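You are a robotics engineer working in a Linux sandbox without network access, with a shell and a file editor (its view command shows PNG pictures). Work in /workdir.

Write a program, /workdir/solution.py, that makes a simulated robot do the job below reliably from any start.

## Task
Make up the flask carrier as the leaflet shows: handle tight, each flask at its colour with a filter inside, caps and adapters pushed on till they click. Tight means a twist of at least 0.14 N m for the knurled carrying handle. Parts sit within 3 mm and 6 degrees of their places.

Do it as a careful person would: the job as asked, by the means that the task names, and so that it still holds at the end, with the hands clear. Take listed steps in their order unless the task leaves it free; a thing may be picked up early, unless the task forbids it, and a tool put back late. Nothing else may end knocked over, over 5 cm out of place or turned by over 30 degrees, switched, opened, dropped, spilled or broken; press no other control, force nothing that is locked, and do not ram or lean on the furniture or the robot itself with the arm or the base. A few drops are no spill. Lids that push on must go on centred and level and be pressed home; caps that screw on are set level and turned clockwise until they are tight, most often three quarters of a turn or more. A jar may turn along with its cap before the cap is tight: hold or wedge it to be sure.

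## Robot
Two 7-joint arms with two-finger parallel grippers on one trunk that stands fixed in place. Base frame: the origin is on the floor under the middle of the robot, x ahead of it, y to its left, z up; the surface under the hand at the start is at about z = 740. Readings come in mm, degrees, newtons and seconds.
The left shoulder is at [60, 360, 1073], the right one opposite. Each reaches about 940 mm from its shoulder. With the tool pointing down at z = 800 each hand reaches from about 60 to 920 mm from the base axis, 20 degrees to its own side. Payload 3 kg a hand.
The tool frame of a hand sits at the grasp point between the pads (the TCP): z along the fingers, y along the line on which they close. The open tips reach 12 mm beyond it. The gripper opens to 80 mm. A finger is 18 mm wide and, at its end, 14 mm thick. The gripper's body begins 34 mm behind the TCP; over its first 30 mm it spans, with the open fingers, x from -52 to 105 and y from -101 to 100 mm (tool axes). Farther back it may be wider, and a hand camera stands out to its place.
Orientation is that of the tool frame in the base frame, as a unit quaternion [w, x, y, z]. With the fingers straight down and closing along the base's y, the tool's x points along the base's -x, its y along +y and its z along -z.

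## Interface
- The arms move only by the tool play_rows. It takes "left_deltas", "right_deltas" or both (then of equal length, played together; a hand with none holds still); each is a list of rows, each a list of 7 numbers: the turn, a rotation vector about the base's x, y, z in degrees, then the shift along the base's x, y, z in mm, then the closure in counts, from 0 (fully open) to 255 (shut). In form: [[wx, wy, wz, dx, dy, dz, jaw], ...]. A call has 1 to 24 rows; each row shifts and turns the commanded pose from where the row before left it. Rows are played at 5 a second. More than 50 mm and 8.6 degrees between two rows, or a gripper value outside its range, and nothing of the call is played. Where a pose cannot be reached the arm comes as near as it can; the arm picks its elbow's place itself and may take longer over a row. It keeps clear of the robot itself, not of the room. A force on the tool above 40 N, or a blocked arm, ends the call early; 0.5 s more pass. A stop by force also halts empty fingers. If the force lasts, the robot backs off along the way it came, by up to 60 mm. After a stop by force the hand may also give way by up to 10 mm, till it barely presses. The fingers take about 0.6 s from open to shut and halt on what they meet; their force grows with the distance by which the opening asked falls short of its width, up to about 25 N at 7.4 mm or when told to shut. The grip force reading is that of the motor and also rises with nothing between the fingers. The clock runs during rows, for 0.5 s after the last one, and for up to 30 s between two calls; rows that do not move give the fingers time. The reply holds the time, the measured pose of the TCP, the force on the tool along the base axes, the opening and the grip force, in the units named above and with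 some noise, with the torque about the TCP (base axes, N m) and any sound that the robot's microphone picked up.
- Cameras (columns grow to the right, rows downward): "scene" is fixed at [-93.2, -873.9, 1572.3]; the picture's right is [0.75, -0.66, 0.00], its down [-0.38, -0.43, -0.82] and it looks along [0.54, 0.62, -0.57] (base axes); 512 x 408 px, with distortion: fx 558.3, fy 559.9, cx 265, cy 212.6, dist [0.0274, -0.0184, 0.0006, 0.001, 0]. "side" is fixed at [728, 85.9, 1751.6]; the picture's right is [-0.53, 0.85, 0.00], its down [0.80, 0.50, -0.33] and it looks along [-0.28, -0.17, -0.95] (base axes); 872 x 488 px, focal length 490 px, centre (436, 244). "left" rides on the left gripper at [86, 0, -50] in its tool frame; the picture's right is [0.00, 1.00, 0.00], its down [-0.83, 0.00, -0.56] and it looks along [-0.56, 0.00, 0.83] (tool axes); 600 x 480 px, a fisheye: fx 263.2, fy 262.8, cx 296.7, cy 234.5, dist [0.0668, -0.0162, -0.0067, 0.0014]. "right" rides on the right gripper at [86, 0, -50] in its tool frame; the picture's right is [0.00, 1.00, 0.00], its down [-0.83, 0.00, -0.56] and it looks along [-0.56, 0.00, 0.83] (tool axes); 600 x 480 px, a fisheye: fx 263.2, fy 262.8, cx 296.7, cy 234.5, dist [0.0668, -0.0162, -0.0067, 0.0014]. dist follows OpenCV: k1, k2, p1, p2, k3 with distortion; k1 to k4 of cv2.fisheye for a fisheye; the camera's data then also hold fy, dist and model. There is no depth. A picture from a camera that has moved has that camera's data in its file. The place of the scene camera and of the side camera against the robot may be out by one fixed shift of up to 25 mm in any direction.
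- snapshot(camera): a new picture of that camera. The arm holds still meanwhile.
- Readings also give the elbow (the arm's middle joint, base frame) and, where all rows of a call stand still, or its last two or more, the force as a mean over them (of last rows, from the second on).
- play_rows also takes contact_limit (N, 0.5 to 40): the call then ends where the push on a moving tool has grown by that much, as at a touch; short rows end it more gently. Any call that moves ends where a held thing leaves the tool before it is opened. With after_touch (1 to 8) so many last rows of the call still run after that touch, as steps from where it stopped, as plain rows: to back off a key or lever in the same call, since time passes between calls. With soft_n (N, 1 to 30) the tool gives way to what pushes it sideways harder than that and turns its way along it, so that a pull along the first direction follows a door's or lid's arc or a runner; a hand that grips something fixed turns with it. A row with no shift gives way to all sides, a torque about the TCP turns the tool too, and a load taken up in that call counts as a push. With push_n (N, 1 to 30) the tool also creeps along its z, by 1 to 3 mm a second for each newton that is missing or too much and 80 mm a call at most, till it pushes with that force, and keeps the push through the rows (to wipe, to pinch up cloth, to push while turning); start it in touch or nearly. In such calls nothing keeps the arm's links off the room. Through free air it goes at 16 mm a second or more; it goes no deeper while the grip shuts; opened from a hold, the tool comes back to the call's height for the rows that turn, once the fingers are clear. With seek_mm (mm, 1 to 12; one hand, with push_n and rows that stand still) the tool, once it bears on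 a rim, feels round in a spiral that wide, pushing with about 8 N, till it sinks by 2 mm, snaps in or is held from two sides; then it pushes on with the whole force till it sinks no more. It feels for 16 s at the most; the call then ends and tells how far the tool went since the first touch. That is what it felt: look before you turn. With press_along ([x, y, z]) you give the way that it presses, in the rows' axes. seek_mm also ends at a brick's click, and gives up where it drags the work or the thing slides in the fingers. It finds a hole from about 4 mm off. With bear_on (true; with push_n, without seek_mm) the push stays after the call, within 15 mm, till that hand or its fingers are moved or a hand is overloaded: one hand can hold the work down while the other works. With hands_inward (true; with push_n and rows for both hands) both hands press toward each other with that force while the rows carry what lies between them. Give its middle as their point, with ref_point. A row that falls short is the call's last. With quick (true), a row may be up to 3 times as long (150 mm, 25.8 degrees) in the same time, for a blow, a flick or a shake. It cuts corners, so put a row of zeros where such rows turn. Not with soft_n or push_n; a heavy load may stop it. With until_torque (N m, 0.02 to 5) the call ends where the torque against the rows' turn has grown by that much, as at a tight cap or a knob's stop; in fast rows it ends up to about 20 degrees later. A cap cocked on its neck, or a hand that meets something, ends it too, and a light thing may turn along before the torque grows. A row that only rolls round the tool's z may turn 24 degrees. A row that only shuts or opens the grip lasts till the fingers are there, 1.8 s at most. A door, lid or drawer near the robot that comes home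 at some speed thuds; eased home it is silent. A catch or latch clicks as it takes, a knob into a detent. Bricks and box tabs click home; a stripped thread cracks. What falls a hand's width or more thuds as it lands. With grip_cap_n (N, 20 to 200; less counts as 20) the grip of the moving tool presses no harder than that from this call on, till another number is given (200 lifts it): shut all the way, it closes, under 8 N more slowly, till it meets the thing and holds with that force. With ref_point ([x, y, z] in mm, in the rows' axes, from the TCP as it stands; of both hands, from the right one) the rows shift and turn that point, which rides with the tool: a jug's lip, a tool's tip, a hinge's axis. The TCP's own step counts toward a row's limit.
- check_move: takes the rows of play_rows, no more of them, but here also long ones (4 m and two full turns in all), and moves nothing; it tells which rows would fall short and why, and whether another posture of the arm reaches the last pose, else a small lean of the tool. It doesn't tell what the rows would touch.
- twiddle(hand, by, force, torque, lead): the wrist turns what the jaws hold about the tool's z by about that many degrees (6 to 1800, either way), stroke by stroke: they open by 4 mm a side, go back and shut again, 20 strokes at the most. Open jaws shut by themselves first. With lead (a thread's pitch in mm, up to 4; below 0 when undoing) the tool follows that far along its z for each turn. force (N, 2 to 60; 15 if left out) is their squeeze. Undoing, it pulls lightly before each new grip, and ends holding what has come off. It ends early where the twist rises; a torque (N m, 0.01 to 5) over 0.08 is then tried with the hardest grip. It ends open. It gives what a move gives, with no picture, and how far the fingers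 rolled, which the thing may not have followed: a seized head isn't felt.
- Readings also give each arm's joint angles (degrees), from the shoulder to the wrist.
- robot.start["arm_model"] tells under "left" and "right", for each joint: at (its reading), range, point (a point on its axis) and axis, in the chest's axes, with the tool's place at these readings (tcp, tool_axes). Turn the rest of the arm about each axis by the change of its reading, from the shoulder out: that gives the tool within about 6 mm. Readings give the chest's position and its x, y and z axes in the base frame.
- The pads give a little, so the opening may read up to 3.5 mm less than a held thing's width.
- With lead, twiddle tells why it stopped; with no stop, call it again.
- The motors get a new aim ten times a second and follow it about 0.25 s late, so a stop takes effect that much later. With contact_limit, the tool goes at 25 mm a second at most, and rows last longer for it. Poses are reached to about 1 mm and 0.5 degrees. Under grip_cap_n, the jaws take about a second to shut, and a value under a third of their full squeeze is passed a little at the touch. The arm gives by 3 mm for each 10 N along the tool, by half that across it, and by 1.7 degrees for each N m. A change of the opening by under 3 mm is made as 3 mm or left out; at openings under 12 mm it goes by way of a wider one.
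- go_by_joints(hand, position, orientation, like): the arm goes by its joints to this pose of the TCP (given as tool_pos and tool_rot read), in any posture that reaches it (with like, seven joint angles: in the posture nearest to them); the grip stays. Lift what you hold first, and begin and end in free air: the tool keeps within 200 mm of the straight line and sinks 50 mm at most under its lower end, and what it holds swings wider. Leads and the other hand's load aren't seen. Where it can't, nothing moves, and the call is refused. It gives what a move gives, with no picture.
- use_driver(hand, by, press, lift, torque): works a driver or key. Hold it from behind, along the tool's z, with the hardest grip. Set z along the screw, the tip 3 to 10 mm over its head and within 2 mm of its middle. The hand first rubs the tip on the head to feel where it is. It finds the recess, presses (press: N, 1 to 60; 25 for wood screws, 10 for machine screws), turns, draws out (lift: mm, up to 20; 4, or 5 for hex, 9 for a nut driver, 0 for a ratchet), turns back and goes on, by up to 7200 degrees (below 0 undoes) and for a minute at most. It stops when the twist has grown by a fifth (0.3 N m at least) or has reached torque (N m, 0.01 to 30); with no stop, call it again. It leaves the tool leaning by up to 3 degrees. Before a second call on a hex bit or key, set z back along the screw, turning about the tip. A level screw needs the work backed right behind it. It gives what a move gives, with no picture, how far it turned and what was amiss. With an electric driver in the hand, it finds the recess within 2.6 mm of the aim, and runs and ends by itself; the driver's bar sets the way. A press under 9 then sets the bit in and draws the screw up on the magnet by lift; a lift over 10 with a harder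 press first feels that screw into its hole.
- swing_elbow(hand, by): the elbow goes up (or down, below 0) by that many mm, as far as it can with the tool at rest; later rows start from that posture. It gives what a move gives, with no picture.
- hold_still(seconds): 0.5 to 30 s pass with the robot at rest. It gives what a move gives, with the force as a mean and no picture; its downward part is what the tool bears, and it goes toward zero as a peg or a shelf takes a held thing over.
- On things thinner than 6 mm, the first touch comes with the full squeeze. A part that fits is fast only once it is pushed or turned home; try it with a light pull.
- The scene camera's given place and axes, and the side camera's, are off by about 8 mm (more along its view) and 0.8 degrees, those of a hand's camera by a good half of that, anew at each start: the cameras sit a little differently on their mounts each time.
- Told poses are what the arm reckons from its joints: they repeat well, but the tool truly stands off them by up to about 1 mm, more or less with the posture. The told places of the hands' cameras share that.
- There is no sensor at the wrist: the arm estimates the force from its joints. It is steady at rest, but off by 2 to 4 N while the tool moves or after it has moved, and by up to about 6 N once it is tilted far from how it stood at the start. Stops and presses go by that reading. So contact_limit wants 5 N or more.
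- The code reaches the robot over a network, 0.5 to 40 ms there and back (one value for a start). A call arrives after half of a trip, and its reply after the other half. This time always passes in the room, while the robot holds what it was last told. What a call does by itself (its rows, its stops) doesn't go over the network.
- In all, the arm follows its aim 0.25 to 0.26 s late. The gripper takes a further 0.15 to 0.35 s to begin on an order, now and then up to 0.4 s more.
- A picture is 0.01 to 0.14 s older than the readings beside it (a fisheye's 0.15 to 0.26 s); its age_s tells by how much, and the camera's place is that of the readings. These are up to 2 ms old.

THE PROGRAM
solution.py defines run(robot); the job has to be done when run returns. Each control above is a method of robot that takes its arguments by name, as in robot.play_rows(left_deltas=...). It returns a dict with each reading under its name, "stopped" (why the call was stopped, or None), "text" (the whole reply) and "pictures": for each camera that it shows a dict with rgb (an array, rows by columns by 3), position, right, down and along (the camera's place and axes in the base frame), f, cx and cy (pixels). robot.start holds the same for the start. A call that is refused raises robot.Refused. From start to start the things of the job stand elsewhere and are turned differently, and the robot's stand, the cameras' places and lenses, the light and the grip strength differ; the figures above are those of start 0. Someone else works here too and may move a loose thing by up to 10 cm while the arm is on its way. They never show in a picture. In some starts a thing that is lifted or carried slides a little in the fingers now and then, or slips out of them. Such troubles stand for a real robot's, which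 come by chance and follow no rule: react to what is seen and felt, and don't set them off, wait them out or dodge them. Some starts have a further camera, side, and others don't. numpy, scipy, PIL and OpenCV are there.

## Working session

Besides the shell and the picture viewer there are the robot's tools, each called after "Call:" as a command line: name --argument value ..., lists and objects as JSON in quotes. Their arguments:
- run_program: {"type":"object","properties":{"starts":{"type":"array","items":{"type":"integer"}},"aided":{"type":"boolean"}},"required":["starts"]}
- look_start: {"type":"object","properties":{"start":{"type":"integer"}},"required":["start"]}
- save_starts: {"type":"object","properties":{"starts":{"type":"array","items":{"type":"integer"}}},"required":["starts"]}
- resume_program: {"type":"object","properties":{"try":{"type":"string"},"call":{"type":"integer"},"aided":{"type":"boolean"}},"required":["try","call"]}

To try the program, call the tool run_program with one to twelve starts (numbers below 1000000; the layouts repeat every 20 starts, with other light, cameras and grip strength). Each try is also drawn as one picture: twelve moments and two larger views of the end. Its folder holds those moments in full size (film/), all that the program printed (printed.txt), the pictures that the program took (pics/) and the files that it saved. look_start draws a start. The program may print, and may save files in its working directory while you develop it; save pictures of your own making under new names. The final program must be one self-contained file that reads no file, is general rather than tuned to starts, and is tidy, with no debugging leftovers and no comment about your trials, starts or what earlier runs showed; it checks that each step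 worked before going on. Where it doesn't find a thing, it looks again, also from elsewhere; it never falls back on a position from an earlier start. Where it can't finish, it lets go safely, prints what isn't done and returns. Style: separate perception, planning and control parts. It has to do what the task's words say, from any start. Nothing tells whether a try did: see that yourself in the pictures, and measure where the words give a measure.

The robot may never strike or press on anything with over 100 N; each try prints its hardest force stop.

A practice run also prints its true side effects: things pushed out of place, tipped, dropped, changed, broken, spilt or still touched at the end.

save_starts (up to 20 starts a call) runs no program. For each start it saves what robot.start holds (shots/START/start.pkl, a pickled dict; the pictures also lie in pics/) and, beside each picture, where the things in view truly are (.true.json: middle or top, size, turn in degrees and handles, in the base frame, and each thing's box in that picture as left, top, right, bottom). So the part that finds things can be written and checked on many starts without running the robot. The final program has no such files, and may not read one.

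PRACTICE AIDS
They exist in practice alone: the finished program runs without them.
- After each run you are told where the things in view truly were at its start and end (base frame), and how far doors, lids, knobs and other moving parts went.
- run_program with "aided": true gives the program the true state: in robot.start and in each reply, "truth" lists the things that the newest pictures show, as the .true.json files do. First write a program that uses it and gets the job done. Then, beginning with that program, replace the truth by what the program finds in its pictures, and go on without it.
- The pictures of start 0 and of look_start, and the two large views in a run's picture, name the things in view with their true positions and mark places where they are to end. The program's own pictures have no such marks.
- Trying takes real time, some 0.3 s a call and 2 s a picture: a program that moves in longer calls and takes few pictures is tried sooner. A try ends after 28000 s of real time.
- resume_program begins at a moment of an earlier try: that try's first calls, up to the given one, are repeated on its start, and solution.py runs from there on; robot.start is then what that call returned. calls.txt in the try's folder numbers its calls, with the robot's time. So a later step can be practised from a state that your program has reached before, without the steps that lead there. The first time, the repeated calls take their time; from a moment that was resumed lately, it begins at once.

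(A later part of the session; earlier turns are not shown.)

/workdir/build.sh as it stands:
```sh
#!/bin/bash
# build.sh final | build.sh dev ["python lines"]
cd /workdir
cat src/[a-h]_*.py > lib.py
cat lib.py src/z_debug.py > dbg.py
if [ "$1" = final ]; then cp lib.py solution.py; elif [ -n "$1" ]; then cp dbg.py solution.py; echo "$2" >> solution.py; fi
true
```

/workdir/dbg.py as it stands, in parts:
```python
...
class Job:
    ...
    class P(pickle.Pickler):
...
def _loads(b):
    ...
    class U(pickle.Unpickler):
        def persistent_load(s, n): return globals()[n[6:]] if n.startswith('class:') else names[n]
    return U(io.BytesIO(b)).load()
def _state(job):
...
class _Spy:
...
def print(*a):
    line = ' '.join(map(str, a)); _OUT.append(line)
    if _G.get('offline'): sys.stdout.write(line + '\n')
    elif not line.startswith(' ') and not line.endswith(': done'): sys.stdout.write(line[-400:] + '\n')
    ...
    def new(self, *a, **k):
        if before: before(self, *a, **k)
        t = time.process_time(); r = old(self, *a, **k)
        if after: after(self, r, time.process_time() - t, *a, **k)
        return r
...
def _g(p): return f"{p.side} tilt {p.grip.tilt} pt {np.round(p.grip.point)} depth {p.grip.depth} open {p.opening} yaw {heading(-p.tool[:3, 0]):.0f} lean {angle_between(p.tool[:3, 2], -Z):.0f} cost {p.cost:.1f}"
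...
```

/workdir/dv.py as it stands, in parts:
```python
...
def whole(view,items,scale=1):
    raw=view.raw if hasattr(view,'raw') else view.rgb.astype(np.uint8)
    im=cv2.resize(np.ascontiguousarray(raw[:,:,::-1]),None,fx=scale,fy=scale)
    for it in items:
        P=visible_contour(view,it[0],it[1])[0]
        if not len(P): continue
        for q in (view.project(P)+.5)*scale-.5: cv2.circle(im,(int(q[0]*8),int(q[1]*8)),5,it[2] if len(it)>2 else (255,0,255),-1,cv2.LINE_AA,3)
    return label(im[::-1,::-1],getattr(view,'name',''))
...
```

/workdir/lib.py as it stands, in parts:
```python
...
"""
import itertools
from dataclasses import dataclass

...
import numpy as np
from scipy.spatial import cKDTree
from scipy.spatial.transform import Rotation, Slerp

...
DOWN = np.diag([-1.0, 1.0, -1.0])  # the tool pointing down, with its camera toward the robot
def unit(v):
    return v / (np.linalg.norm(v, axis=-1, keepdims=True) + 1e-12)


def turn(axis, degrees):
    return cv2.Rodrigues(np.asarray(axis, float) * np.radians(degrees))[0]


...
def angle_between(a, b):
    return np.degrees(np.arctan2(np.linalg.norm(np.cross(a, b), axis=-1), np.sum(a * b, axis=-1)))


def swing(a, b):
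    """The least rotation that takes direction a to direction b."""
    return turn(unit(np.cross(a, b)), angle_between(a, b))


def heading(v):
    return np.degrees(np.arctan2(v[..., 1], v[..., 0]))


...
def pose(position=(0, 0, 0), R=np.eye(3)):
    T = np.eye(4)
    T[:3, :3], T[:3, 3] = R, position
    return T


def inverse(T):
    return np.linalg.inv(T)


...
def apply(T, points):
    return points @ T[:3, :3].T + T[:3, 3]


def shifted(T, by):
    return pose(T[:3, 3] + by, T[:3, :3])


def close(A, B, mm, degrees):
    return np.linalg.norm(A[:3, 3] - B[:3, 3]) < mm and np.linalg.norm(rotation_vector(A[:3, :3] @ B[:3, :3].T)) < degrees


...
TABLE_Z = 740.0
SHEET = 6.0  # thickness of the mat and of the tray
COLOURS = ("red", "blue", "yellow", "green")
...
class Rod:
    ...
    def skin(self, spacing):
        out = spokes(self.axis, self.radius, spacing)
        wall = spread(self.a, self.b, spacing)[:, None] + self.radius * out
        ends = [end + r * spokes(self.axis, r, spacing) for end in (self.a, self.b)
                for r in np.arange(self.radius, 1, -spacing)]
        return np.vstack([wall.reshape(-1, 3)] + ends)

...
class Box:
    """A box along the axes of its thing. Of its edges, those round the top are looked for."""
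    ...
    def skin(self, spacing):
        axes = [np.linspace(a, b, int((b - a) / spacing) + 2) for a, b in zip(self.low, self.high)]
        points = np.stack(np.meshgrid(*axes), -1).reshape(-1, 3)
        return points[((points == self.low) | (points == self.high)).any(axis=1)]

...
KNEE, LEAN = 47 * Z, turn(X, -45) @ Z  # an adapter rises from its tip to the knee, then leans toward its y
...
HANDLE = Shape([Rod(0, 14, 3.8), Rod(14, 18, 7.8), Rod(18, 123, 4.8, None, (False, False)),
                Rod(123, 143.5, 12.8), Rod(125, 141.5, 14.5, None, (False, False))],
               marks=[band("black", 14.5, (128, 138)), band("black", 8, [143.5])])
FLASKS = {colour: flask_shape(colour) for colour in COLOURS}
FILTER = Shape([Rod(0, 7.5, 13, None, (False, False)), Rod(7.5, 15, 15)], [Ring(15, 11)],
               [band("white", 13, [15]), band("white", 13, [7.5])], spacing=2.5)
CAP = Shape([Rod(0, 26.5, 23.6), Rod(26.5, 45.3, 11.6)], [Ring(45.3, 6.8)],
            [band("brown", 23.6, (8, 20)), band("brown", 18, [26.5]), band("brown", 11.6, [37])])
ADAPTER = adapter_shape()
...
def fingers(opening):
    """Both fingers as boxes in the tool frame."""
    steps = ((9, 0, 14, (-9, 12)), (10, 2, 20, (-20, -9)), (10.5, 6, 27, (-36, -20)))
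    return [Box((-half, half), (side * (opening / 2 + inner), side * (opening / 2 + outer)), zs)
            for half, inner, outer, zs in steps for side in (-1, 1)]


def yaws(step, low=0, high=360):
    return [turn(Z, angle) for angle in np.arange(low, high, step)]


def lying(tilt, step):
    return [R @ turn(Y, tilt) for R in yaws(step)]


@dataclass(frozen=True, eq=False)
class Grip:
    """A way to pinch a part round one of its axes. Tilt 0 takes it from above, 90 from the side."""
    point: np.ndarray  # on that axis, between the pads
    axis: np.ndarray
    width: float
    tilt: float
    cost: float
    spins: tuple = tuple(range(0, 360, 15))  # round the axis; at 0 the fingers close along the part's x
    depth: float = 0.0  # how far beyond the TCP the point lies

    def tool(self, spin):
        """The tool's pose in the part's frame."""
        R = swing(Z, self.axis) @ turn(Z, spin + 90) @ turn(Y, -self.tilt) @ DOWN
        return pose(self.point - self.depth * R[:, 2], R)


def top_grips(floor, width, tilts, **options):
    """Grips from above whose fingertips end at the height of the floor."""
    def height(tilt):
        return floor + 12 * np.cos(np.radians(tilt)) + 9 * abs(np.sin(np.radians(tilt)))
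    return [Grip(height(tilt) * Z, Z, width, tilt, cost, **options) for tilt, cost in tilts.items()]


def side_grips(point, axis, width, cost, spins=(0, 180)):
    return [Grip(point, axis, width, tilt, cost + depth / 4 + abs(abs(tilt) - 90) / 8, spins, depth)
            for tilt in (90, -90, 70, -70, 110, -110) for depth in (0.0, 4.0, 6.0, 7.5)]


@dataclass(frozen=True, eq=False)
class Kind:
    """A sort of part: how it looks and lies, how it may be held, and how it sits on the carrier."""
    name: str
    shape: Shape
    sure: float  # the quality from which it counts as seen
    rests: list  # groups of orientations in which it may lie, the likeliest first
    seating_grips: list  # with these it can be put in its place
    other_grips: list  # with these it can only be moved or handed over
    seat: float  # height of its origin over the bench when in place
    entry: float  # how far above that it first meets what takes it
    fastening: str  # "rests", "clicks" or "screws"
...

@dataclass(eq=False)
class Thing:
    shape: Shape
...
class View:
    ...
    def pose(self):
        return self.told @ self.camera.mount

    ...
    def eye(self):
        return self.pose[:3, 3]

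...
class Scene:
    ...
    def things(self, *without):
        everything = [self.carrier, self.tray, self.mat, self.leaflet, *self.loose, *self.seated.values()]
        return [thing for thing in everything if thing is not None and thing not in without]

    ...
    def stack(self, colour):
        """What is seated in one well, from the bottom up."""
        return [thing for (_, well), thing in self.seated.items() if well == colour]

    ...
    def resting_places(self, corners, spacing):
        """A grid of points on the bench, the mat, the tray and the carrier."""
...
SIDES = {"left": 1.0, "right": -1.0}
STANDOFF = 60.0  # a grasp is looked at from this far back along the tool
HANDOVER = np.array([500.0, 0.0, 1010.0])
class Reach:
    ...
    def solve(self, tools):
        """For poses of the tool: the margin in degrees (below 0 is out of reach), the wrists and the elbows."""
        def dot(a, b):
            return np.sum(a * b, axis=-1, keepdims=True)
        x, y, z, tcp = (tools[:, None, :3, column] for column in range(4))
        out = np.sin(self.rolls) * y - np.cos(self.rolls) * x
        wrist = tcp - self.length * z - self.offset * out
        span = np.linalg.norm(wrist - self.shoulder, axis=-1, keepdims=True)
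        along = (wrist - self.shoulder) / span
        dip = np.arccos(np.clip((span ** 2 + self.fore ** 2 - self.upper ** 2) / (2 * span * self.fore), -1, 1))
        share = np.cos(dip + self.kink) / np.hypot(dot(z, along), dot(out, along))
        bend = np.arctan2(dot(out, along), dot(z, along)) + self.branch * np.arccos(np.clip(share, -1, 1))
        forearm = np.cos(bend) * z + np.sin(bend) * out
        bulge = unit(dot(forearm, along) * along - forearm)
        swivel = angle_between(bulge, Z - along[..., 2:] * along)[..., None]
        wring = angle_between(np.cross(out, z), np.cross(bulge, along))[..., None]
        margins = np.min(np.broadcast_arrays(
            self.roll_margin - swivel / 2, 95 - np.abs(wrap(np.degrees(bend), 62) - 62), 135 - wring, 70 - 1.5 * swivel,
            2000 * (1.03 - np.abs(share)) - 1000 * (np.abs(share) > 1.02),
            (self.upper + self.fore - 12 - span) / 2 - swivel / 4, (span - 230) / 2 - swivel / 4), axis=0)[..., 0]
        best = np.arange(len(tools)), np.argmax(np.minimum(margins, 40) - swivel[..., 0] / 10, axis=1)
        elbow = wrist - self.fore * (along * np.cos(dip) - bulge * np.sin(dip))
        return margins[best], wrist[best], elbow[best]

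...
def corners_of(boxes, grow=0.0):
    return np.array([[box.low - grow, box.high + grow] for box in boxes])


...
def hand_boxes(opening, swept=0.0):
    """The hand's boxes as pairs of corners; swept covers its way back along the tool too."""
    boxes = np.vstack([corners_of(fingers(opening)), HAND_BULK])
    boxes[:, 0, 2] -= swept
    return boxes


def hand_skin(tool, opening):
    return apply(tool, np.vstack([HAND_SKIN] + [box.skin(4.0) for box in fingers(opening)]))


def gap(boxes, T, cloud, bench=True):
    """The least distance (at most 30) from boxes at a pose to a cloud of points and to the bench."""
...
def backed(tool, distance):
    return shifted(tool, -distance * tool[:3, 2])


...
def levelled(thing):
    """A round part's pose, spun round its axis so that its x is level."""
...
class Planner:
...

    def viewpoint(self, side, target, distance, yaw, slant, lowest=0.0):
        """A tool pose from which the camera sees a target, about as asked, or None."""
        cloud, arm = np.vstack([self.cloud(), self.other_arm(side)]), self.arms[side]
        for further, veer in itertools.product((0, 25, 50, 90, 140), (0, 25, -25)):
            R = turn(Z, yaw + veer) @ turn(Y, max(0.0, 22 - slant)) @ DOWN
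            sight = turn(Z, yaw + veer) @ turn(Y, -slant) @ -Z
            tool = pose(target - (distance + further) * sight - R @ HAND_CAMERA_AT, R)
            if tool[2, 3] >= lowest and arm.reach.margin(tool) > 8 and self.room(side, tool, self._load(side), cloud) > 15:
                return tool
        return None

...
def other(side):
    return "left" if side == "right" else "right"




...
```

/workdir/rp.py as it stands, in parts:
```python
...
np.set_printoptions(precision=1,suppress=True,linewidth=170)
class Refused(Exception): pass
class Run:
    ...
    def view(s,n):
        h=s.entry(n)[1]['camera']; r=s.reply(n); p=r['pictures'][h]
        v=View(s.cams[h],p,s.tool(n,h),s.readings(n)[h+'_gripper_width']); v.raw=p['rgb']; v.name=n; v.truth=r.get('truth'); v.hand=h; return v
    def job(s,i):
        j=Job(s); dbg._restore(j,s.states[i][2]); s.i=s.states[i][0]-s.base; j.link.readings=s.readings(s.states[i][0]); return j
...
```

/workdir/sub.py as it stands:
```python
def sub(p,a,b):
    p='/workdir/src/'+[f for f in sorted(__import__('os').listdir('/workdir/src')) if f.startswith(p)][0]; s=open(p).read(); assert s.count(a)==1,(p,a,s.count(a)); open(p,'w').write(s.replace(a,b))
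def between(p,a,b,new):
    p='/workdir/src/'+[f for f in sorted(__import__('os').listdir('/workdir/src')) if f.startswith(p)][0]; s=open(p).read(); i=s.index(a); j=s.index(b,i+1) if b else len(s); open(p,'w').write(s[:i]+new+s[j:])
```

```bash
cd /workdir; cat > e1.py <<'EOF'
from sub import *
sub('a_','import itertools\n','import heapq\nimport itertools\n')
sub('a_','from scipy.spatial import cKDTree\n','from scipy.spatial import cKDTree\n')
sub('e_','''            2000 * (1.03 - np.abs(share)) - 1000 * (np.abs(share) > 1.02),
''','''            np.where(np.abs(share) > 1.02, -90, 90),
''')
between('b_','def side_grips(','@dataclass(eq=False)\nclass Thing','''def side_grips(point, axis, width, cost, spins=(0, 180), tilts=(90, 70, 110, -90, -70, -110)):
    """Grips across an axis. With a tilt above 0 the hand's camera is on the side of the axis's start."""
    return [Grip(point, axis, width, tilt, cost + depth / 2 + abs(abs(tilt) - 90) / 8, spins, depth)
            for tilt in tilts for depth in (0.0, 4.0, 6.0, 7.5)]


@dataclass(frozen=True, eq=False)
class Kind:
    """A sort of part: how it looks and lies, how it may be held, and how it sits on the carrier."""
    name: str
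    shape: Shape
    sure: float  # the quality from which it counts as seen
    rests: list  # groups of orientations in which it may lie, the likeliest first
    seating_grips: list  # with these it can be put in its place
    passing_grips: list  # these leave room for the other hand to take it in a seating grip
    moving_grips: list  # with these it can only be moved into the open
    seat: float  # height of its origin over the bench when in place
    entry: float  # how far above that it first meets what takes it
    fastening: str  # "rests", "clicks" or "screws"
    spare: float = 0.0  # it is let go this far above its seat
    squash: float = 0.0  # a soft part is pinched by only this share of its width, so that it stays round


LEANS = {0: 0.0, 12: 0.6, -12: 0.8, 25: 1.5, -25: 2.0, 35: 3.0, -35: 4.0, 45: 5.0, -45: 6.0}
ROLLS = tuple(base + roll for base in (90, 270) for roll in range(-30, 31, 10))
UPRIGHT = [np.eye(3)]
HANDLE_KIND = Kind("handle", HANDLE, 0.24, [lying(86, 6)], top_grips(120, 29.5, {0: 0.0}),
                   side_grips(85 * Z, Z, 9.5, 1) + side_grips(60 * Z, Z, 9.5, 2),
                   side_grips(132 * Z, Z, 29.5, 1), 22.0, 14.0, "screws")
FLASK_KINDS = {colour: Kind(colour + " flask", shape, 0.24, [UPRIGHT, lying(90, 10)], top_grips(94, 30.5, LEANS),
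                            side_grips(45 * Z, Z, 39.5, 1) + side_grips(25 * Z, Z, 39.5, 2),
                            side_grips(70 * Z, Z, 39.5, 1), 8.0, 28.0, "rests", 0.5)
               for colour, shape in FLASKS.items()}
FILTER_KIND = Kind("filter", FILTER, 0.38, [UPRIGHT, lying(90, 20)],
                   top_grips(5.5, 29.0, {0: 0.0, 12: 1.5, -12: 1.5, 25: 3.0, -25: 3.0, 45: 6.0, -45: 6.0}),
                   side_grips(9 * Z, Z, 29.0, 1) + [Grip(1 * Z, Z, 28.0, 180, 1.0)], [], 106.5, 7.5, "rests", 2.5)
CAP_KIND = Kind("cap", CAP, 0.28, [UPRIGHT, lying(90, 15)], top_grips(28, 23.0, LEANS),
                side_grips(12 * Z, Z, 47.0, 1), side_grips(37 * Z, Z, 23.0, 1), 100.0, 21.5, "clicks", squash=0.1)
ADAPTER_KIND = Kind("adapter", ADAPTER, 0.26, [lying(90, 12) + lying(-90, 12)],
                    top_grips(29, 12.0, {25: 0.0, 15: 1.0, 35: 1.0, 45: 3.0}, spins=(0,))
                    + top_grips(29, 12.0, {-25: 3.0, -15: 4.0, -35: 4.0}, spins=(180,)),
                    side_grips(12 * Z, Z, 12.0, 0, ROLLS, (90, 110)) + side_grips(6 * Z, Z, 12.0, 2, ROLLS, (90, 110)),
                    side_grips(28 * Z, Z, 12.0, 0, ROLLS) + side_grips(12 * Z, Z, 12.0, 2, ROLLS, (-90,))
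                    + side_grips(KNEE + 18 * LEAN, LEAN, 12.0, 0, ROLLS) + side_grips(KNEE + 32 * LEAN, LEAN, 12.0, 1, ROLLS),
                    126.0, 20.0, "clicks")


def resting_up(kind, up):
    """The direction in a part's own frame, nearest to the one given, that can point up while the part lies still."""
    if kind is ADAPTER_KIND:
        return np.copysign(1, up[0]) * X
    if kind is not HANDLE_KIND and abs(up[2]) > 0.6:
        return np.sign(up[2]) * Z
    return unit(up * (1, 1, 0) + 1e-6 * X)


''')
between('e_','@dataclass\nclass Grasp','    def viewpoint(','''@dataclass
class Grasp:
    side: str
    grip: Grip
    tool: np.ndarray  # the tool's pose in the base frame
    opening: float
    cost: float


HANDING_COST, MOVING_COST, VAGUE_COST = 12.0, 24.0, 48.0  # of the detours that may follow a grasp


class Planner:
    """Chooses grasps, viewpoints and ways that the arms reach and that keep clear of the things."""

    def __init__(self, scene, arms):
        self.scene, self.arms = scene, arms
        self.shunned = []  # tool poses at which a grasp has failed

    def cloud(self, *without):
        return np.vstack([np.empty((0, 3))] + [thing.skin for thing in self.scene.things(*without)])

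    def other_arm(self, side):
        """Points on the other arm's hand and forearm."""
        arm = self.arms[other(side)]
        ball = 65 * unit(Box((-1, 1), (-1, 1), (-1, 1)).skin(0.6))
        return np.vstack([hand_skin(arm.pose, arm.opening)] + [middle + ball for middle in arm.reach.balls(arm.pose)])

    def room(self, side, tool, boxes, cloud):
        """The least distance from a hand and its forearm to a cloud and to the bench."""
        least = gap(boxes, tool, cloud)
        balls = self.arms[side].reach.balls(tool)
        high = cloud[cloud[:, 2] > balls[:, 2].min() - 100]
        if len(high):
            least = min(least, np.linalg.norm(high - balls[:, None], axis=2).min() - 65)
        return min(least, balls[:, 2].min() - 65 - TABLE_Z)

    def _ranked(self, side, tools, costs, judge, present=None):
        """Those of some tool poses that are in reach and that the judge lets pass, the cheapest first.

        The judge gets a pose's index and gives None, or a further cost with a finding. Yields the whole cost and that
        finding. Turning away from the present pose, or else from facing ahead, costs a little too.
        """
        reach, tools = self.arms[side].reach, np.array(tools).reshape(-1, 4, 4)
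        leans = angle_between(tools[:, :3, 2], -Z)
        chosen, queue = np.flatnonzero(leans < 65), []
        if len(chosen):
            margins = np.minimum(reach.solve(tools[chosen])[0], reach.solve(pose(70 * Z) @ tools[chosen])[0])
            for i, margin in zip(chosen[margins > 6], margins[margins > 6]):
                ahead = turn(Z, heading(tools[i, :3, 3] - reach.shoulder)) @ DOWN if present is None else present[:3, :3]
                turned = np.degrees(np.arccos(np.clip((np.sum(tools[i, :3, :3] * ahead) - 1) / 2, -1, 1)))
                cost = costs[i] + (leans[i] / 30) ** 2 + max(0, 35 - margin) / 8 + turned / (90 if present is None else 25)
                heapq.heappush(queue, (cost, i, None))
        while queue:
            cost, i, verdict = heapq.heappop(queue)
            if verdict:
                yield cost, verdict[1]
            elif verdict := judge(i):
                heapq.heappush(queue, (cost + verdict[0], i, verdict))

    def grasps(self, side, thing, grips, present=None):
        """The grasps on a part as it lies, the best first. Grips is a dict of the grips to try with a cost for each."""
        own, cloud, frame = thing.skin, self.cloud(thing), levelled(thing)
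        cloud = cloud[np.linalg.norm(cloud - thing.middle, axis=1) < 450]
        near = cloud[np.linalg.norm(cloud - thing.middle, axis=1) < 130]
        options = [(grip, frame @ grip.tool(spin)) for grip in grips for spin in grip.spins]

        def judge(i):
            grip, tool = options[i]
            shut, verdicts = corners_of(fingers(grip.width + 1)), []
            if gap(shut, tool, near) < 0.5 or gap(shut, tool, own, False) < -1:
                return None
            lifted = min(gap(hand_boxes(grip.width), shifted(tool, rise * Z), cloud) for rise in (15, 35, 60))
            for play in (18, 12, 7):
                boxes = hand_boxes(grip.width + play, STANDOFF)
                room = min(lifted, self.room(side, backed(tool, 4.0), boxes, cloud))
                if room > -0.5 and gap(boxes, tool, near) > -0.5 and gap(boxes, tool, own, False) > 0.5:
                    failures = sum(close(tool, failed, 8, 25) for failed in self.shunned)
                    verdicts.append((60 / (room + 1.5) ** 2 + (18 - play) / 4 + 8 * failures, (grip, tool, grip.width + play)))
                    if room > 4:
                        break
            return min(verdicts, key=lambda verdict: verdict[0], default=None)

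        costs = [grip.cost + grips[grip] for grip, _ in options]
        for cost, finding in self._ranked(side, [tool for _, tool in options], costs, judge, present):
            yield Grasp(side, *finding, cost)

    def seating(self, side, kind, colour, held, width, present=None):
        """The cost and the best tool pose at which a part held like this (its pose in the tool frame) is seated."""
        cloud, goal = self.cloud(*self.scene.stack(colour)), self.scene.goal(kind, colour)
        spins = [0.0] if kind is ADAPTER_KIND else np.arange(0.0, 360, 15)
        if present is not None and kind is not ADAPTER_KIND:
            now = present @ held
            spins += heading((swing(now[:3, 2], Z) @ now[:3, :3])[:, 0]) - heading(goal[:3, 0])
        tools = [goal @ pose(R=turn(Z, spin)) @ inverse(held) for spin in spins]

        def judge(i):
            room = min([self.room(side, tools[i], hand_boxes(width + 9, STANDOFF), cloud)]
                       + [gap(hand_boxes(width), shifted(tools[i], rise * Z), cloud) for rise in (15, 35, 60)])
            return (10 / room, tools[i]) if room > 1 else None

        return next(self._ranked(side, tools, np.zeros(len(tools)), judge, present), None)

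    def seatable(self, kind, colour):
        """For each hand, the grips with which it can seat a part, with the costs of that."""
        found = {side: {grip: self.seating(side, kind, colour, inverse(grip.tool(grip.spins[0])), grip.width)
                        for grip in kind.seating_grips} for side in SIDES}
        return {side: {grip: seating[0] for grip, seating in found[side].items() if seating} for side in SIDES}

    def plan(self, thing, seatable, sides=tuple(SIDES), present=None, most=np.inf):
        """The grasp that best brings a loose part on toward its place, with the whole cost. None if none costs less than most.

        The part may go there straight, by way of the other hand, or first into the open to be taken anew.
        """
        kind, best = thing.kind, None
        every_grip = dict.fromkeys(kind.seating_grips + kind.passing_grips + kind.moving_grips, 0.0)

        def can_hand_over(grasp):
            return self.handing(grasp.side, thing, inverse(grasp.tool) @ thing.pose, grasp.grip, seatable[other(grasp.side)])

        def can_move(grasp):
            return self.setting_down(grasp.side, thing, inverse(grasp.tool) @ thing.pose, seatable)

        ways = [(0.0, side, seatable[side], None, 1) for side in sides]
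        ways += [(HANDING_COST, side, dict.fromkeys(kind.passing_grips, min(seatable[other(side)].values())), can_hand_over, 20)
                 for side in sides if seatable[other(side)]]
        ways += [(MOVING_COST, side, every_grip, can_move, 4) for side in sides]
        ways += [(VAGUE_COST, side, every_grip, None, 1) for side in sides]
        for detour, side, grips, works, tries in ways:
            for grasp in itertools.islice(self.grasps(side, thing, grips, present), tries if detour < most else 0):
                grasp.cost += detour
                if grasp.cost >= most:
                    break
                if works is None or works(grasp):
                    best, most = grasp, grasp.cost
                    break
        return best

    def handing(self, side, thing, held, grip, new_grips):
        """The giving hand's pose and the other hand's grasp for a hand-over to one of some grips (with costs), or None."""
        taker, options, cloud = other(side), [], self.cloud(thing)
        giver = inverse(held)  # all is first worked out in the part's frame
        giver_skin = np.vstack([hand_skin(backed(giver, back), grip.width + 10) for back in (0, 25)])
        for new_grip in sorted(new_grips, key=lambda new: new.cost + new_grips[new])[:5]:
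            for tool in map(new_grip.tool, new_grip.spins):
                room = gap(hand_boxes(new_grip.width + 18, STANDOFF), tool, giver_skin, False)
                if room > 3 and angle_between(tool[:3, 2], giver[:3, 2]) > 55:
                    options += [(new_grip.cost + new_grips[new_grip] + 10 / room + cost, new_grip, T @ giver, T @ tool)
                                for cost, T in self._meetings(side, giver, tool)]
        for cost, new_grip, giving, taking in sorted(options, key=lambda option: option[0])[:40]:
            apart = np.linalg.norm(self.arms[side].reach.balls(giving)[:, None] - self.arms[taker].reach.balls(taking), axis=2)
            if apart.min() > 170 and min(gap(hand_boxes(40), T, cloud) for T in (giving, taking)) > 20:
                return giving, Grasp(taker, new_grip, taking, new_grip.width + 18, cost)
        return None

    def _meetings(self, side, giver, taker):
        """Poses of the part, with their costs, at which both hands reach it, each from its own side."""
        inward = unit(SIDES[side] * (taker[:3, 2] - giver[:3, 2]))
        onward = unit(taker[:3, 2] + giver[:3, 2] + 0.01 * giver[:3, 0])
        onward = unit(onward - onward @ inward * inward)
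        own = np.column_stack([np.cross(onward, inward), inward, -onward])
        turns = [turn(Z, yaw) @ turn(Y, -pitch) @ own.T for yaw in (-30, 0, 30) for pitch in (-40, -20, 0, 20, 40)]
        poses = np.array([pose(HANDOVER - R @ taker[:3, 3], R) for R in turns])
        margins = np.minimum(self.arms[side].reach.solve(poses @ giver)[0], self.arms[other(side)].reach.solve(poses @ taker)[0])
        return [(max(0, 50 - margin) / 6, T) for margin, T in zip(margins, poses) if margin > 10]

    def open_places(self, cloud):
        """Points, well apart, on free stretches of the bench among the fixtures and on the tray, with how free they are."""
        scene = self.scene
        fixtures = np.vstack([thing.skin for thing in (scene.carrier, scene.tray, scene.mat) if thing])[:, :2]
        places = scene.resting_places(np.array([fixtures.min(axis=0) + (40, -100), fixtures.max(axis=0) + (20, 0)]), 10.0)
        free = np.zeros(len(places))
        for level in (TABLE_Z, TABLE_Z + SHEET):
            here = places[:, 2] == level
            others = np.vstack([places[~here], cloud[cloud[:, 2] > level + 1]] + [thing.skin for thing in [scene.mat] if thing])
            free[here] = np.minimum(cKDTree(others[:, :2]).query(places[here, :2])[0], 80)
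        kept = []
        for i in np.argsort(-free):
            if free[i] > 35 and all(np.linalg.norm(places[i] - places[j]) > 70 for j in kept):
                kept.append(i)
        return places[kept], free[kept]

    def setting_down(self, side, thing, held, seatable=None):
        """The tool pose at which a held part lies in the open, so that it can go on from there if seatable is given."""
        cloud, up = self.cloud(thing), resting_up(thing.kind, -held[2, :3])
        rest, options, costs = swing(up, Z) if up[2] > -0.5 else DOWN, [], []
        for (place, free), R in itertools.product(zip(*self.open_places(cloud)), yaws(45)):
            R = R @ rest
            T = pose(place - (R @ thing.shape.middle) * (1, 1, 0) + (1 - (thing.shape.skin @ R[2]).min()) * Z, R)
            drop = max(0.0, place[2] + 1 - TABLE_Z - gap(hand_boxes(thing.shape.reach), T @ inverse(held), cloud[:0]))
            if drop < 12:
                options.append((T, shifted(T @ inverse(held), drop * Z)))
                costs.append((80 - free) / 10 + np.linalg.norm(place - thing.middle) / 200 + drop)

        def judge(i):
            T, tool = options[i]
            laid = Thing(thing.shape, T, thing.kind)
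            around = cloud[cloud[:, 2] > laid.skin[:, 2].min()]
            if len(around) and cKDTree(laid.skin).query(around, distance_upper_bound=10)[0].min() < 10:
                return None
            if self.room(side, backed(tool, 5.0), hand_boxes(60, STANDOFF), around) < 4:
                return None
            return (0.0, tool) if seatable is None or self.without(thing).plan(laid, seatable, most=MOVING_COST) else None

        best = next(self._ranked(side, [tool for _, tool in options], costs, judge), None)
        return best and best[1]

    def without(self, thing):
        """A planner for the scene as it will be once a part has been taken away."""
        scene = copy.copy(self.scene)
        scene.loose = [other_thing for other_thing in scene.loose if other_thing is not thing]
        return Planner(scene, self.arms)

''')
sub('a_','import heapq\n','import copy\nimport heapq\n')
EOF
python3 e1.py; ./build.sh; cat > t16.py <<'EOF'
from rp import *
import time
R=Run('015')
for i in (4,10):
    j=R.job(i); P=j.planner
    for col in COLOURS:
        if (ADAPTER_KIND,col) in j.scene.seated: continue
        t=time.time(); S=P.seatable(ADAPTER_KIND,col); print(col,f'{time.time()-t:.2f}',{s:{g.tilt:round(c,1) for g,c in S[s].items()} for s in S})
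        for th in j.scene.loose:
            t=time.time(); g=P.plan(th,S); print('   ',th.middle,th.in_hole,f'{time.time()-t:.2f}s',g and dbg._g(g))
EOF
python3 t16.py
```

```text
Traceback (most recent call last):
  File "/workdir/t16.py", line 3, in <module>
    R=Run('015')
  File "/workdir/rp.py", line 19, in __init__
    for h,a in dbg._loads(s.states[-1][2])['arms'].items(): s.cams[h].mount=a['mount']
               ~~~~~~~~~~^^^^^^^^^^^^^^^^^
  File "/workdir/dbg.py", line 1858, in _loads
    names = dict(_names().values())
                 ~~~~~~^^
  File "/workdir/dbg.py", line 1848, in _names
    else: add(k, v)
          ~~~^^^^^^
  File "/workdir/dbg.py", line 1843, in add
    for i, g in enumerate(v.seating_grips + v.other_grips): add(f"{name}.g{i}", g)
                                            ^^^^^^^^^^^^^
AttributeError: 'Kind' object has no attribute 'other_grips'
```

```bash
cd /workdir; cat > e1.py <<'EOF'
from sub import *
sub('z_','v.seating_grips + v.other_grips','v.seating_grips + v.passing_grips + v.moving_grips')
sub('a_','import copy\n','')
between('e_','    def without(self','    def viewpoint(','')
sub('e_','self.without(thing).plan(laid, seatable, most=MOVING_COST)','self.plan(laid, seatable, final=True)')
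between('e_','    def plan(self','        def can_hand_over','''    def plan(self, thing, seatable, sides=tuple(SIDES), present=None, final=False):
        """The grasp that best brings a loose part on toward its place, with the whole cost, or None.

        The part may go there straight, by way of the other hand, or (unless final) first into the open to be taken anew.
        """
        kind, best, most = thing.kind, None, np.inf
        every_grip = dict.fromkeys(kind.seating_grips + kind.passing_grips + kind.moving_grips, 0.0)

''')
sub('e_','''        ways += [(MOVING_COST, side, every_grip, can_move, 4) for side in sides]
        ways += [(VAGUE_COST, side, every_grip, None, 1) for side in sides]
''','''        if not final:
            ways += [(MOVING_COST, side, every_grip, can_move, 6) for side in sides]
            ways += [(VAGUE_COST, side, every_grip, None, 1) for side in sides]
''')
sub('e_','HANDING_COST, MOVING_COST, VAGUE_COST = 12.0, 24.0, 48.0','HANDING_COST, MOVING_COST, VAGUE_COST = 10.0, 30.0, 60.0')
sub('z_',"names[n]\n","names.get(n)\n")
EOF
python3 e1.py; ./build.sh; python3 t16.py
```

```text
red 0.06 {'left': {25: np.float64(5.6), 15: np.float64(5.2), -25: np.float64(3.4), -15: np.float64(0.9)}, 'right': {25: np.float64(2.1), 15: np.float64(1.6), 35: np.float64(2.8), 45: np.float64(3.7), -25: np.float64(2.1), -15: np.float64(1.7), -35: np.float64(2.8)}}Traceback (most recent call last):
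  File "/workdir/t16.py", line 10, in <module>
    t=time.time(); g=P.plan(th,S); print('   ',th.middle,th.in_hole,f'{time.time()-t:.2f}s',g and dbg._g(g))
                     ~~~~~~^^^^^^
  File "/workdir/dbg.py", line 1195, in plan
    if works is None or works(grasp):
                        ~~~~~^^^^^^^
ValueError: The truth value of an array with more than one element is ambiguous. Use a.any() or a.all()
```

```bash
cd /workdir; python3 - <<'EOF'
from sub import *
sub('e_','if works is None or works(grasp):','if works is None or works(grasp) is not None:')
EOF
./build.sh; sed -i 's/round(c,1)/int(c)/' t16.py; python3 t16.py
```

```text
red 0.05 {'left': {25: 5, 15: 5, -25: 3, -15: 0}, 'right': {25: 2, 15: 1, 35: 2, 45: 3, -25: 2, -15: 1, -35: 2}}
blue 0.06 {'left': {25: 7, 15: 6, -25: 5, -15: 2}, 'right': {25: 2, 15: 2, 35: 3, 45: 4, -25: 2, -15: 2, -35: 3}}
yellow 0.05 {'left': {-15: 5}, 'right': {25: 2, 15: 2, 35: 3, 45: 4, -25: 2, -15: 2, -35: 3}}
green 0.04 {'left': {}, 'right': {25: 5, 15: 4, 35: 6, -25: 5, -15: 4, -35: 6}}
blue 0.07 {'left': {25: 7, 15: 6, -25: 5, -15: 2}, 'right': {25: 2, 15: 2, 35: 3, 45: 4, -25: 2, -15: 2, -35: 3}}
yellow 0.05 {'left': {-15: 5}, 'right': {25: 2, 15: 2, 35: 3, 45: 4, -25: 2, -15: 2, -35: 3}}
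green 0.03 {'left': {}, 'right': {25: 5, 15: 4, 35: 6, -25: 5, -15: 4, -35: 6}}
```

```bash
cd /workdir; sed -i 's/^class Refused/from builtins import print\nclass Refused/' rp.py; python3 t16.py
```

```text
red 0.06 {'left': {25: 5, 15: 5, -25: 3, -15: 0}, 'right': {25: 2, 15: 1, 35: 2, 45: 3, -25: 2, -15: 1, -35: 2}}
    [ 679.4 -346.2  788.7] True 0.02s right tilt 25 pt [ 0.  0. 44.] depth 0.0 open 30.0 yaw 0 lean 21 cost 3.1
    [ 778.5 -374.   749.5] False 0.55s right tilt -90 pt [ 0.  0. 12.] depth 7.5 open 19.0 yaw 59 lean 3 cost 43.4
    [ 806.9 -238.6  747.6] False 0.11s right tilt 90 pt [ 0.  0. 12.] depth 7.5 open 19.0 yaw 120 lean 3 cost 26.7
    [ 721.5 -223.7  750.8] False 1.06s None
blue 0.05 {'left': {25: 7, 15: 6, -25: 5, -15: 2}, 'right': {25: 2, 15: 2, 35: 3, 45: 4, -25: 2, -15: 2, -35: 3}}
    [ 679.4 -346.2  788.7] True 0.02s right tilt 25 pt [ 0.  0. 44.] depth 0.0 open 30.0 yaw 0 lean 21 cost 3.8
    [ 778.5 -374.   749.5] False 0.55s right tilt -90 pt [ 0.  0. 12.] depth 7.5 open 19.0 yaw 59 lean 3 cost 43.4
    [ 806.9 -238.6  747.6] False 0.11s right tilt 90 pt [ 0.  0. 12.] depth 7.5 open 19.0 yaw 120 lean 3 cost 28.6
    [ 721.5 -223.7  750.8] False 1.14s None
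yellow 0.05 {'left': {-15: 5}, 'right': {25: 2, 15: 2, 35: 3, 45: 4, -25: 2, -15: 2, -35: 3}}
    [ 679.4 -346.2  788.7] True 0.02s right tilt 25 pt [ 0.  0. 44.] depth 0.0 open 30.0 yaw 0 lean 21 cost 3.8
    [ 778.5 -374.   749.5] False 0.56s right tilt -90 pt [ 0.  0. 12.] depth 7.5 open 19.0 yaw 59 lean 3 cost 43.4
    [ 806.9 -238.6  747.6] False 0.53s right tilt 90 pt [ 0.  0. 12.] depth 7.5 open 19.0 yaw 120 lean 3 cost 31.1
    [ 721.5 -223.7  750.8] False 1.13s None
green 0.04 {'left': {}, 'right': {25: 5, 15: 4, 35: 6, -25: 5, -15: 4, -35: 6}}
    [ 679.4 -346.2  788.7] True 0.01s right tilt 15 pt [ 0.  0. 43.] depth 0.0 open 30.0 yaw -0 lean 11 cost 6.1
    [ 778.5 -374.   749.5] False 1.68s right tilt -90 pt [ 0.  0. 12.] depth 7.5 open 19.0 yaw 59 lean 3 cost 43.4
    [ 806.9 -238.6  747.6] False 2.64s right tilt 90 pt [ 0. 23. 70.] depth 7.5 open 30.0 yaw 75 lean 8 cost 38.2
    [ 721.5 -223.7  750.8] False 1.04s None
blue 0.07 {'left': {25: 7, 15: 6, -25: 5, -15: 2}, 'right': {25: 2, 15: 2, 35: 3, 45: 4, -25: 2, -15: 2, -35: 3}}
    [ 778.5 -374.   749.5] False 0.52s right tilt -90 pt [ 0.  0. 12.] depth 7.5 open 19.0 yaw 59 lean 3 cost 43.4
    [ 806.9 -238.6  747.6] False 0.10s right tilt 90 pt [ 0.  0. 12.] depth 7.5 open 19.0 yaw 120 lean 3 cost 28.8
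    [ 721.5 -223.7  750.8] False 1.12s None
yellow 0.05 {'left': {-15: 5}, 'right': {25: 2, 15: 2, 35: 3, 45: 4, -25: 2, -15: 2, -35: 3}}
    [ 778.5 -374.   749.5] False 0.54s right tilt -90 pt [ 0.  0. 12.] depth 7.5 open 19.0 yaw 59 lean 3 cost 43.4
    [ 806.9 -238.6  747.6] False 0.52s right tilt 90 pt [ 0.  0. 12.] depth 7.5 open 19.0 yaw 120 lean 3 cost 31.1
    [ 721.5 -223.7  750.8] False 1.12s None
green 0.04 {'left': {}, 'right': {25: 5, 15: 4, 35: 6, -25: 5, -15: 4, -35: 6}}
    [ 778.5 -374.   749.5] False 2.01s right tilt -90 pt [ 0.  0. 12.] depth 7.5 open 19.0 yaw 59 lean 3 cost 43.4
    [ 806.9 -238.6  747.6] False 1.66s right tilt 90 pt [ 0. 23. 70.] depth 7.5 open 30.0 yaw 75 lean 8 cost 38.2
    [ 721.5 -223.7  750.8] False 1.08s None
```

```bash
cd /workdir; cat > t17.py <<'EOF'
from rp import *
R=Run('015'); j=R.job(4)
ims=[]
for n in (530,532,675,686):
    if n not in R.snaps: n=min(R.snaps,key=lambda k:abs(k-n))
    v=R.view(n); ims.append(whole(v,[(t.shape,t.pose) for t in j.scene.loose+[j.scene.tray]],1.5))
cv2.imwrite('v/a.png',mosaic(ims,2))
for t in j.scene.loose:
    print(apply(inverse(j.scene.tray.pose),apply(t.pose,np.array([0*Z,KNEE,KNEE+48.5*LEAN]))))
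EOF
python3 t17.py
```

```text
[[  9.9 -41.9   6.2]
 [ 13.4 -41.5  53.1]
 [ 50.2 -41.4  84.6]]
[[167.7 -40.8   7. ]
 [143.4 -81.    7.3]
 [ 96.6 -92.8  11.9]]
[[165.1  19.1   5.2]
 [141.5  59.7   7.7]
 [153.9 106.5   9.7]]
[[ 26.1  73.5  12.1]
 [ 66.4  96.8   5.7]
 [113.4  85.7  10. ]]
```

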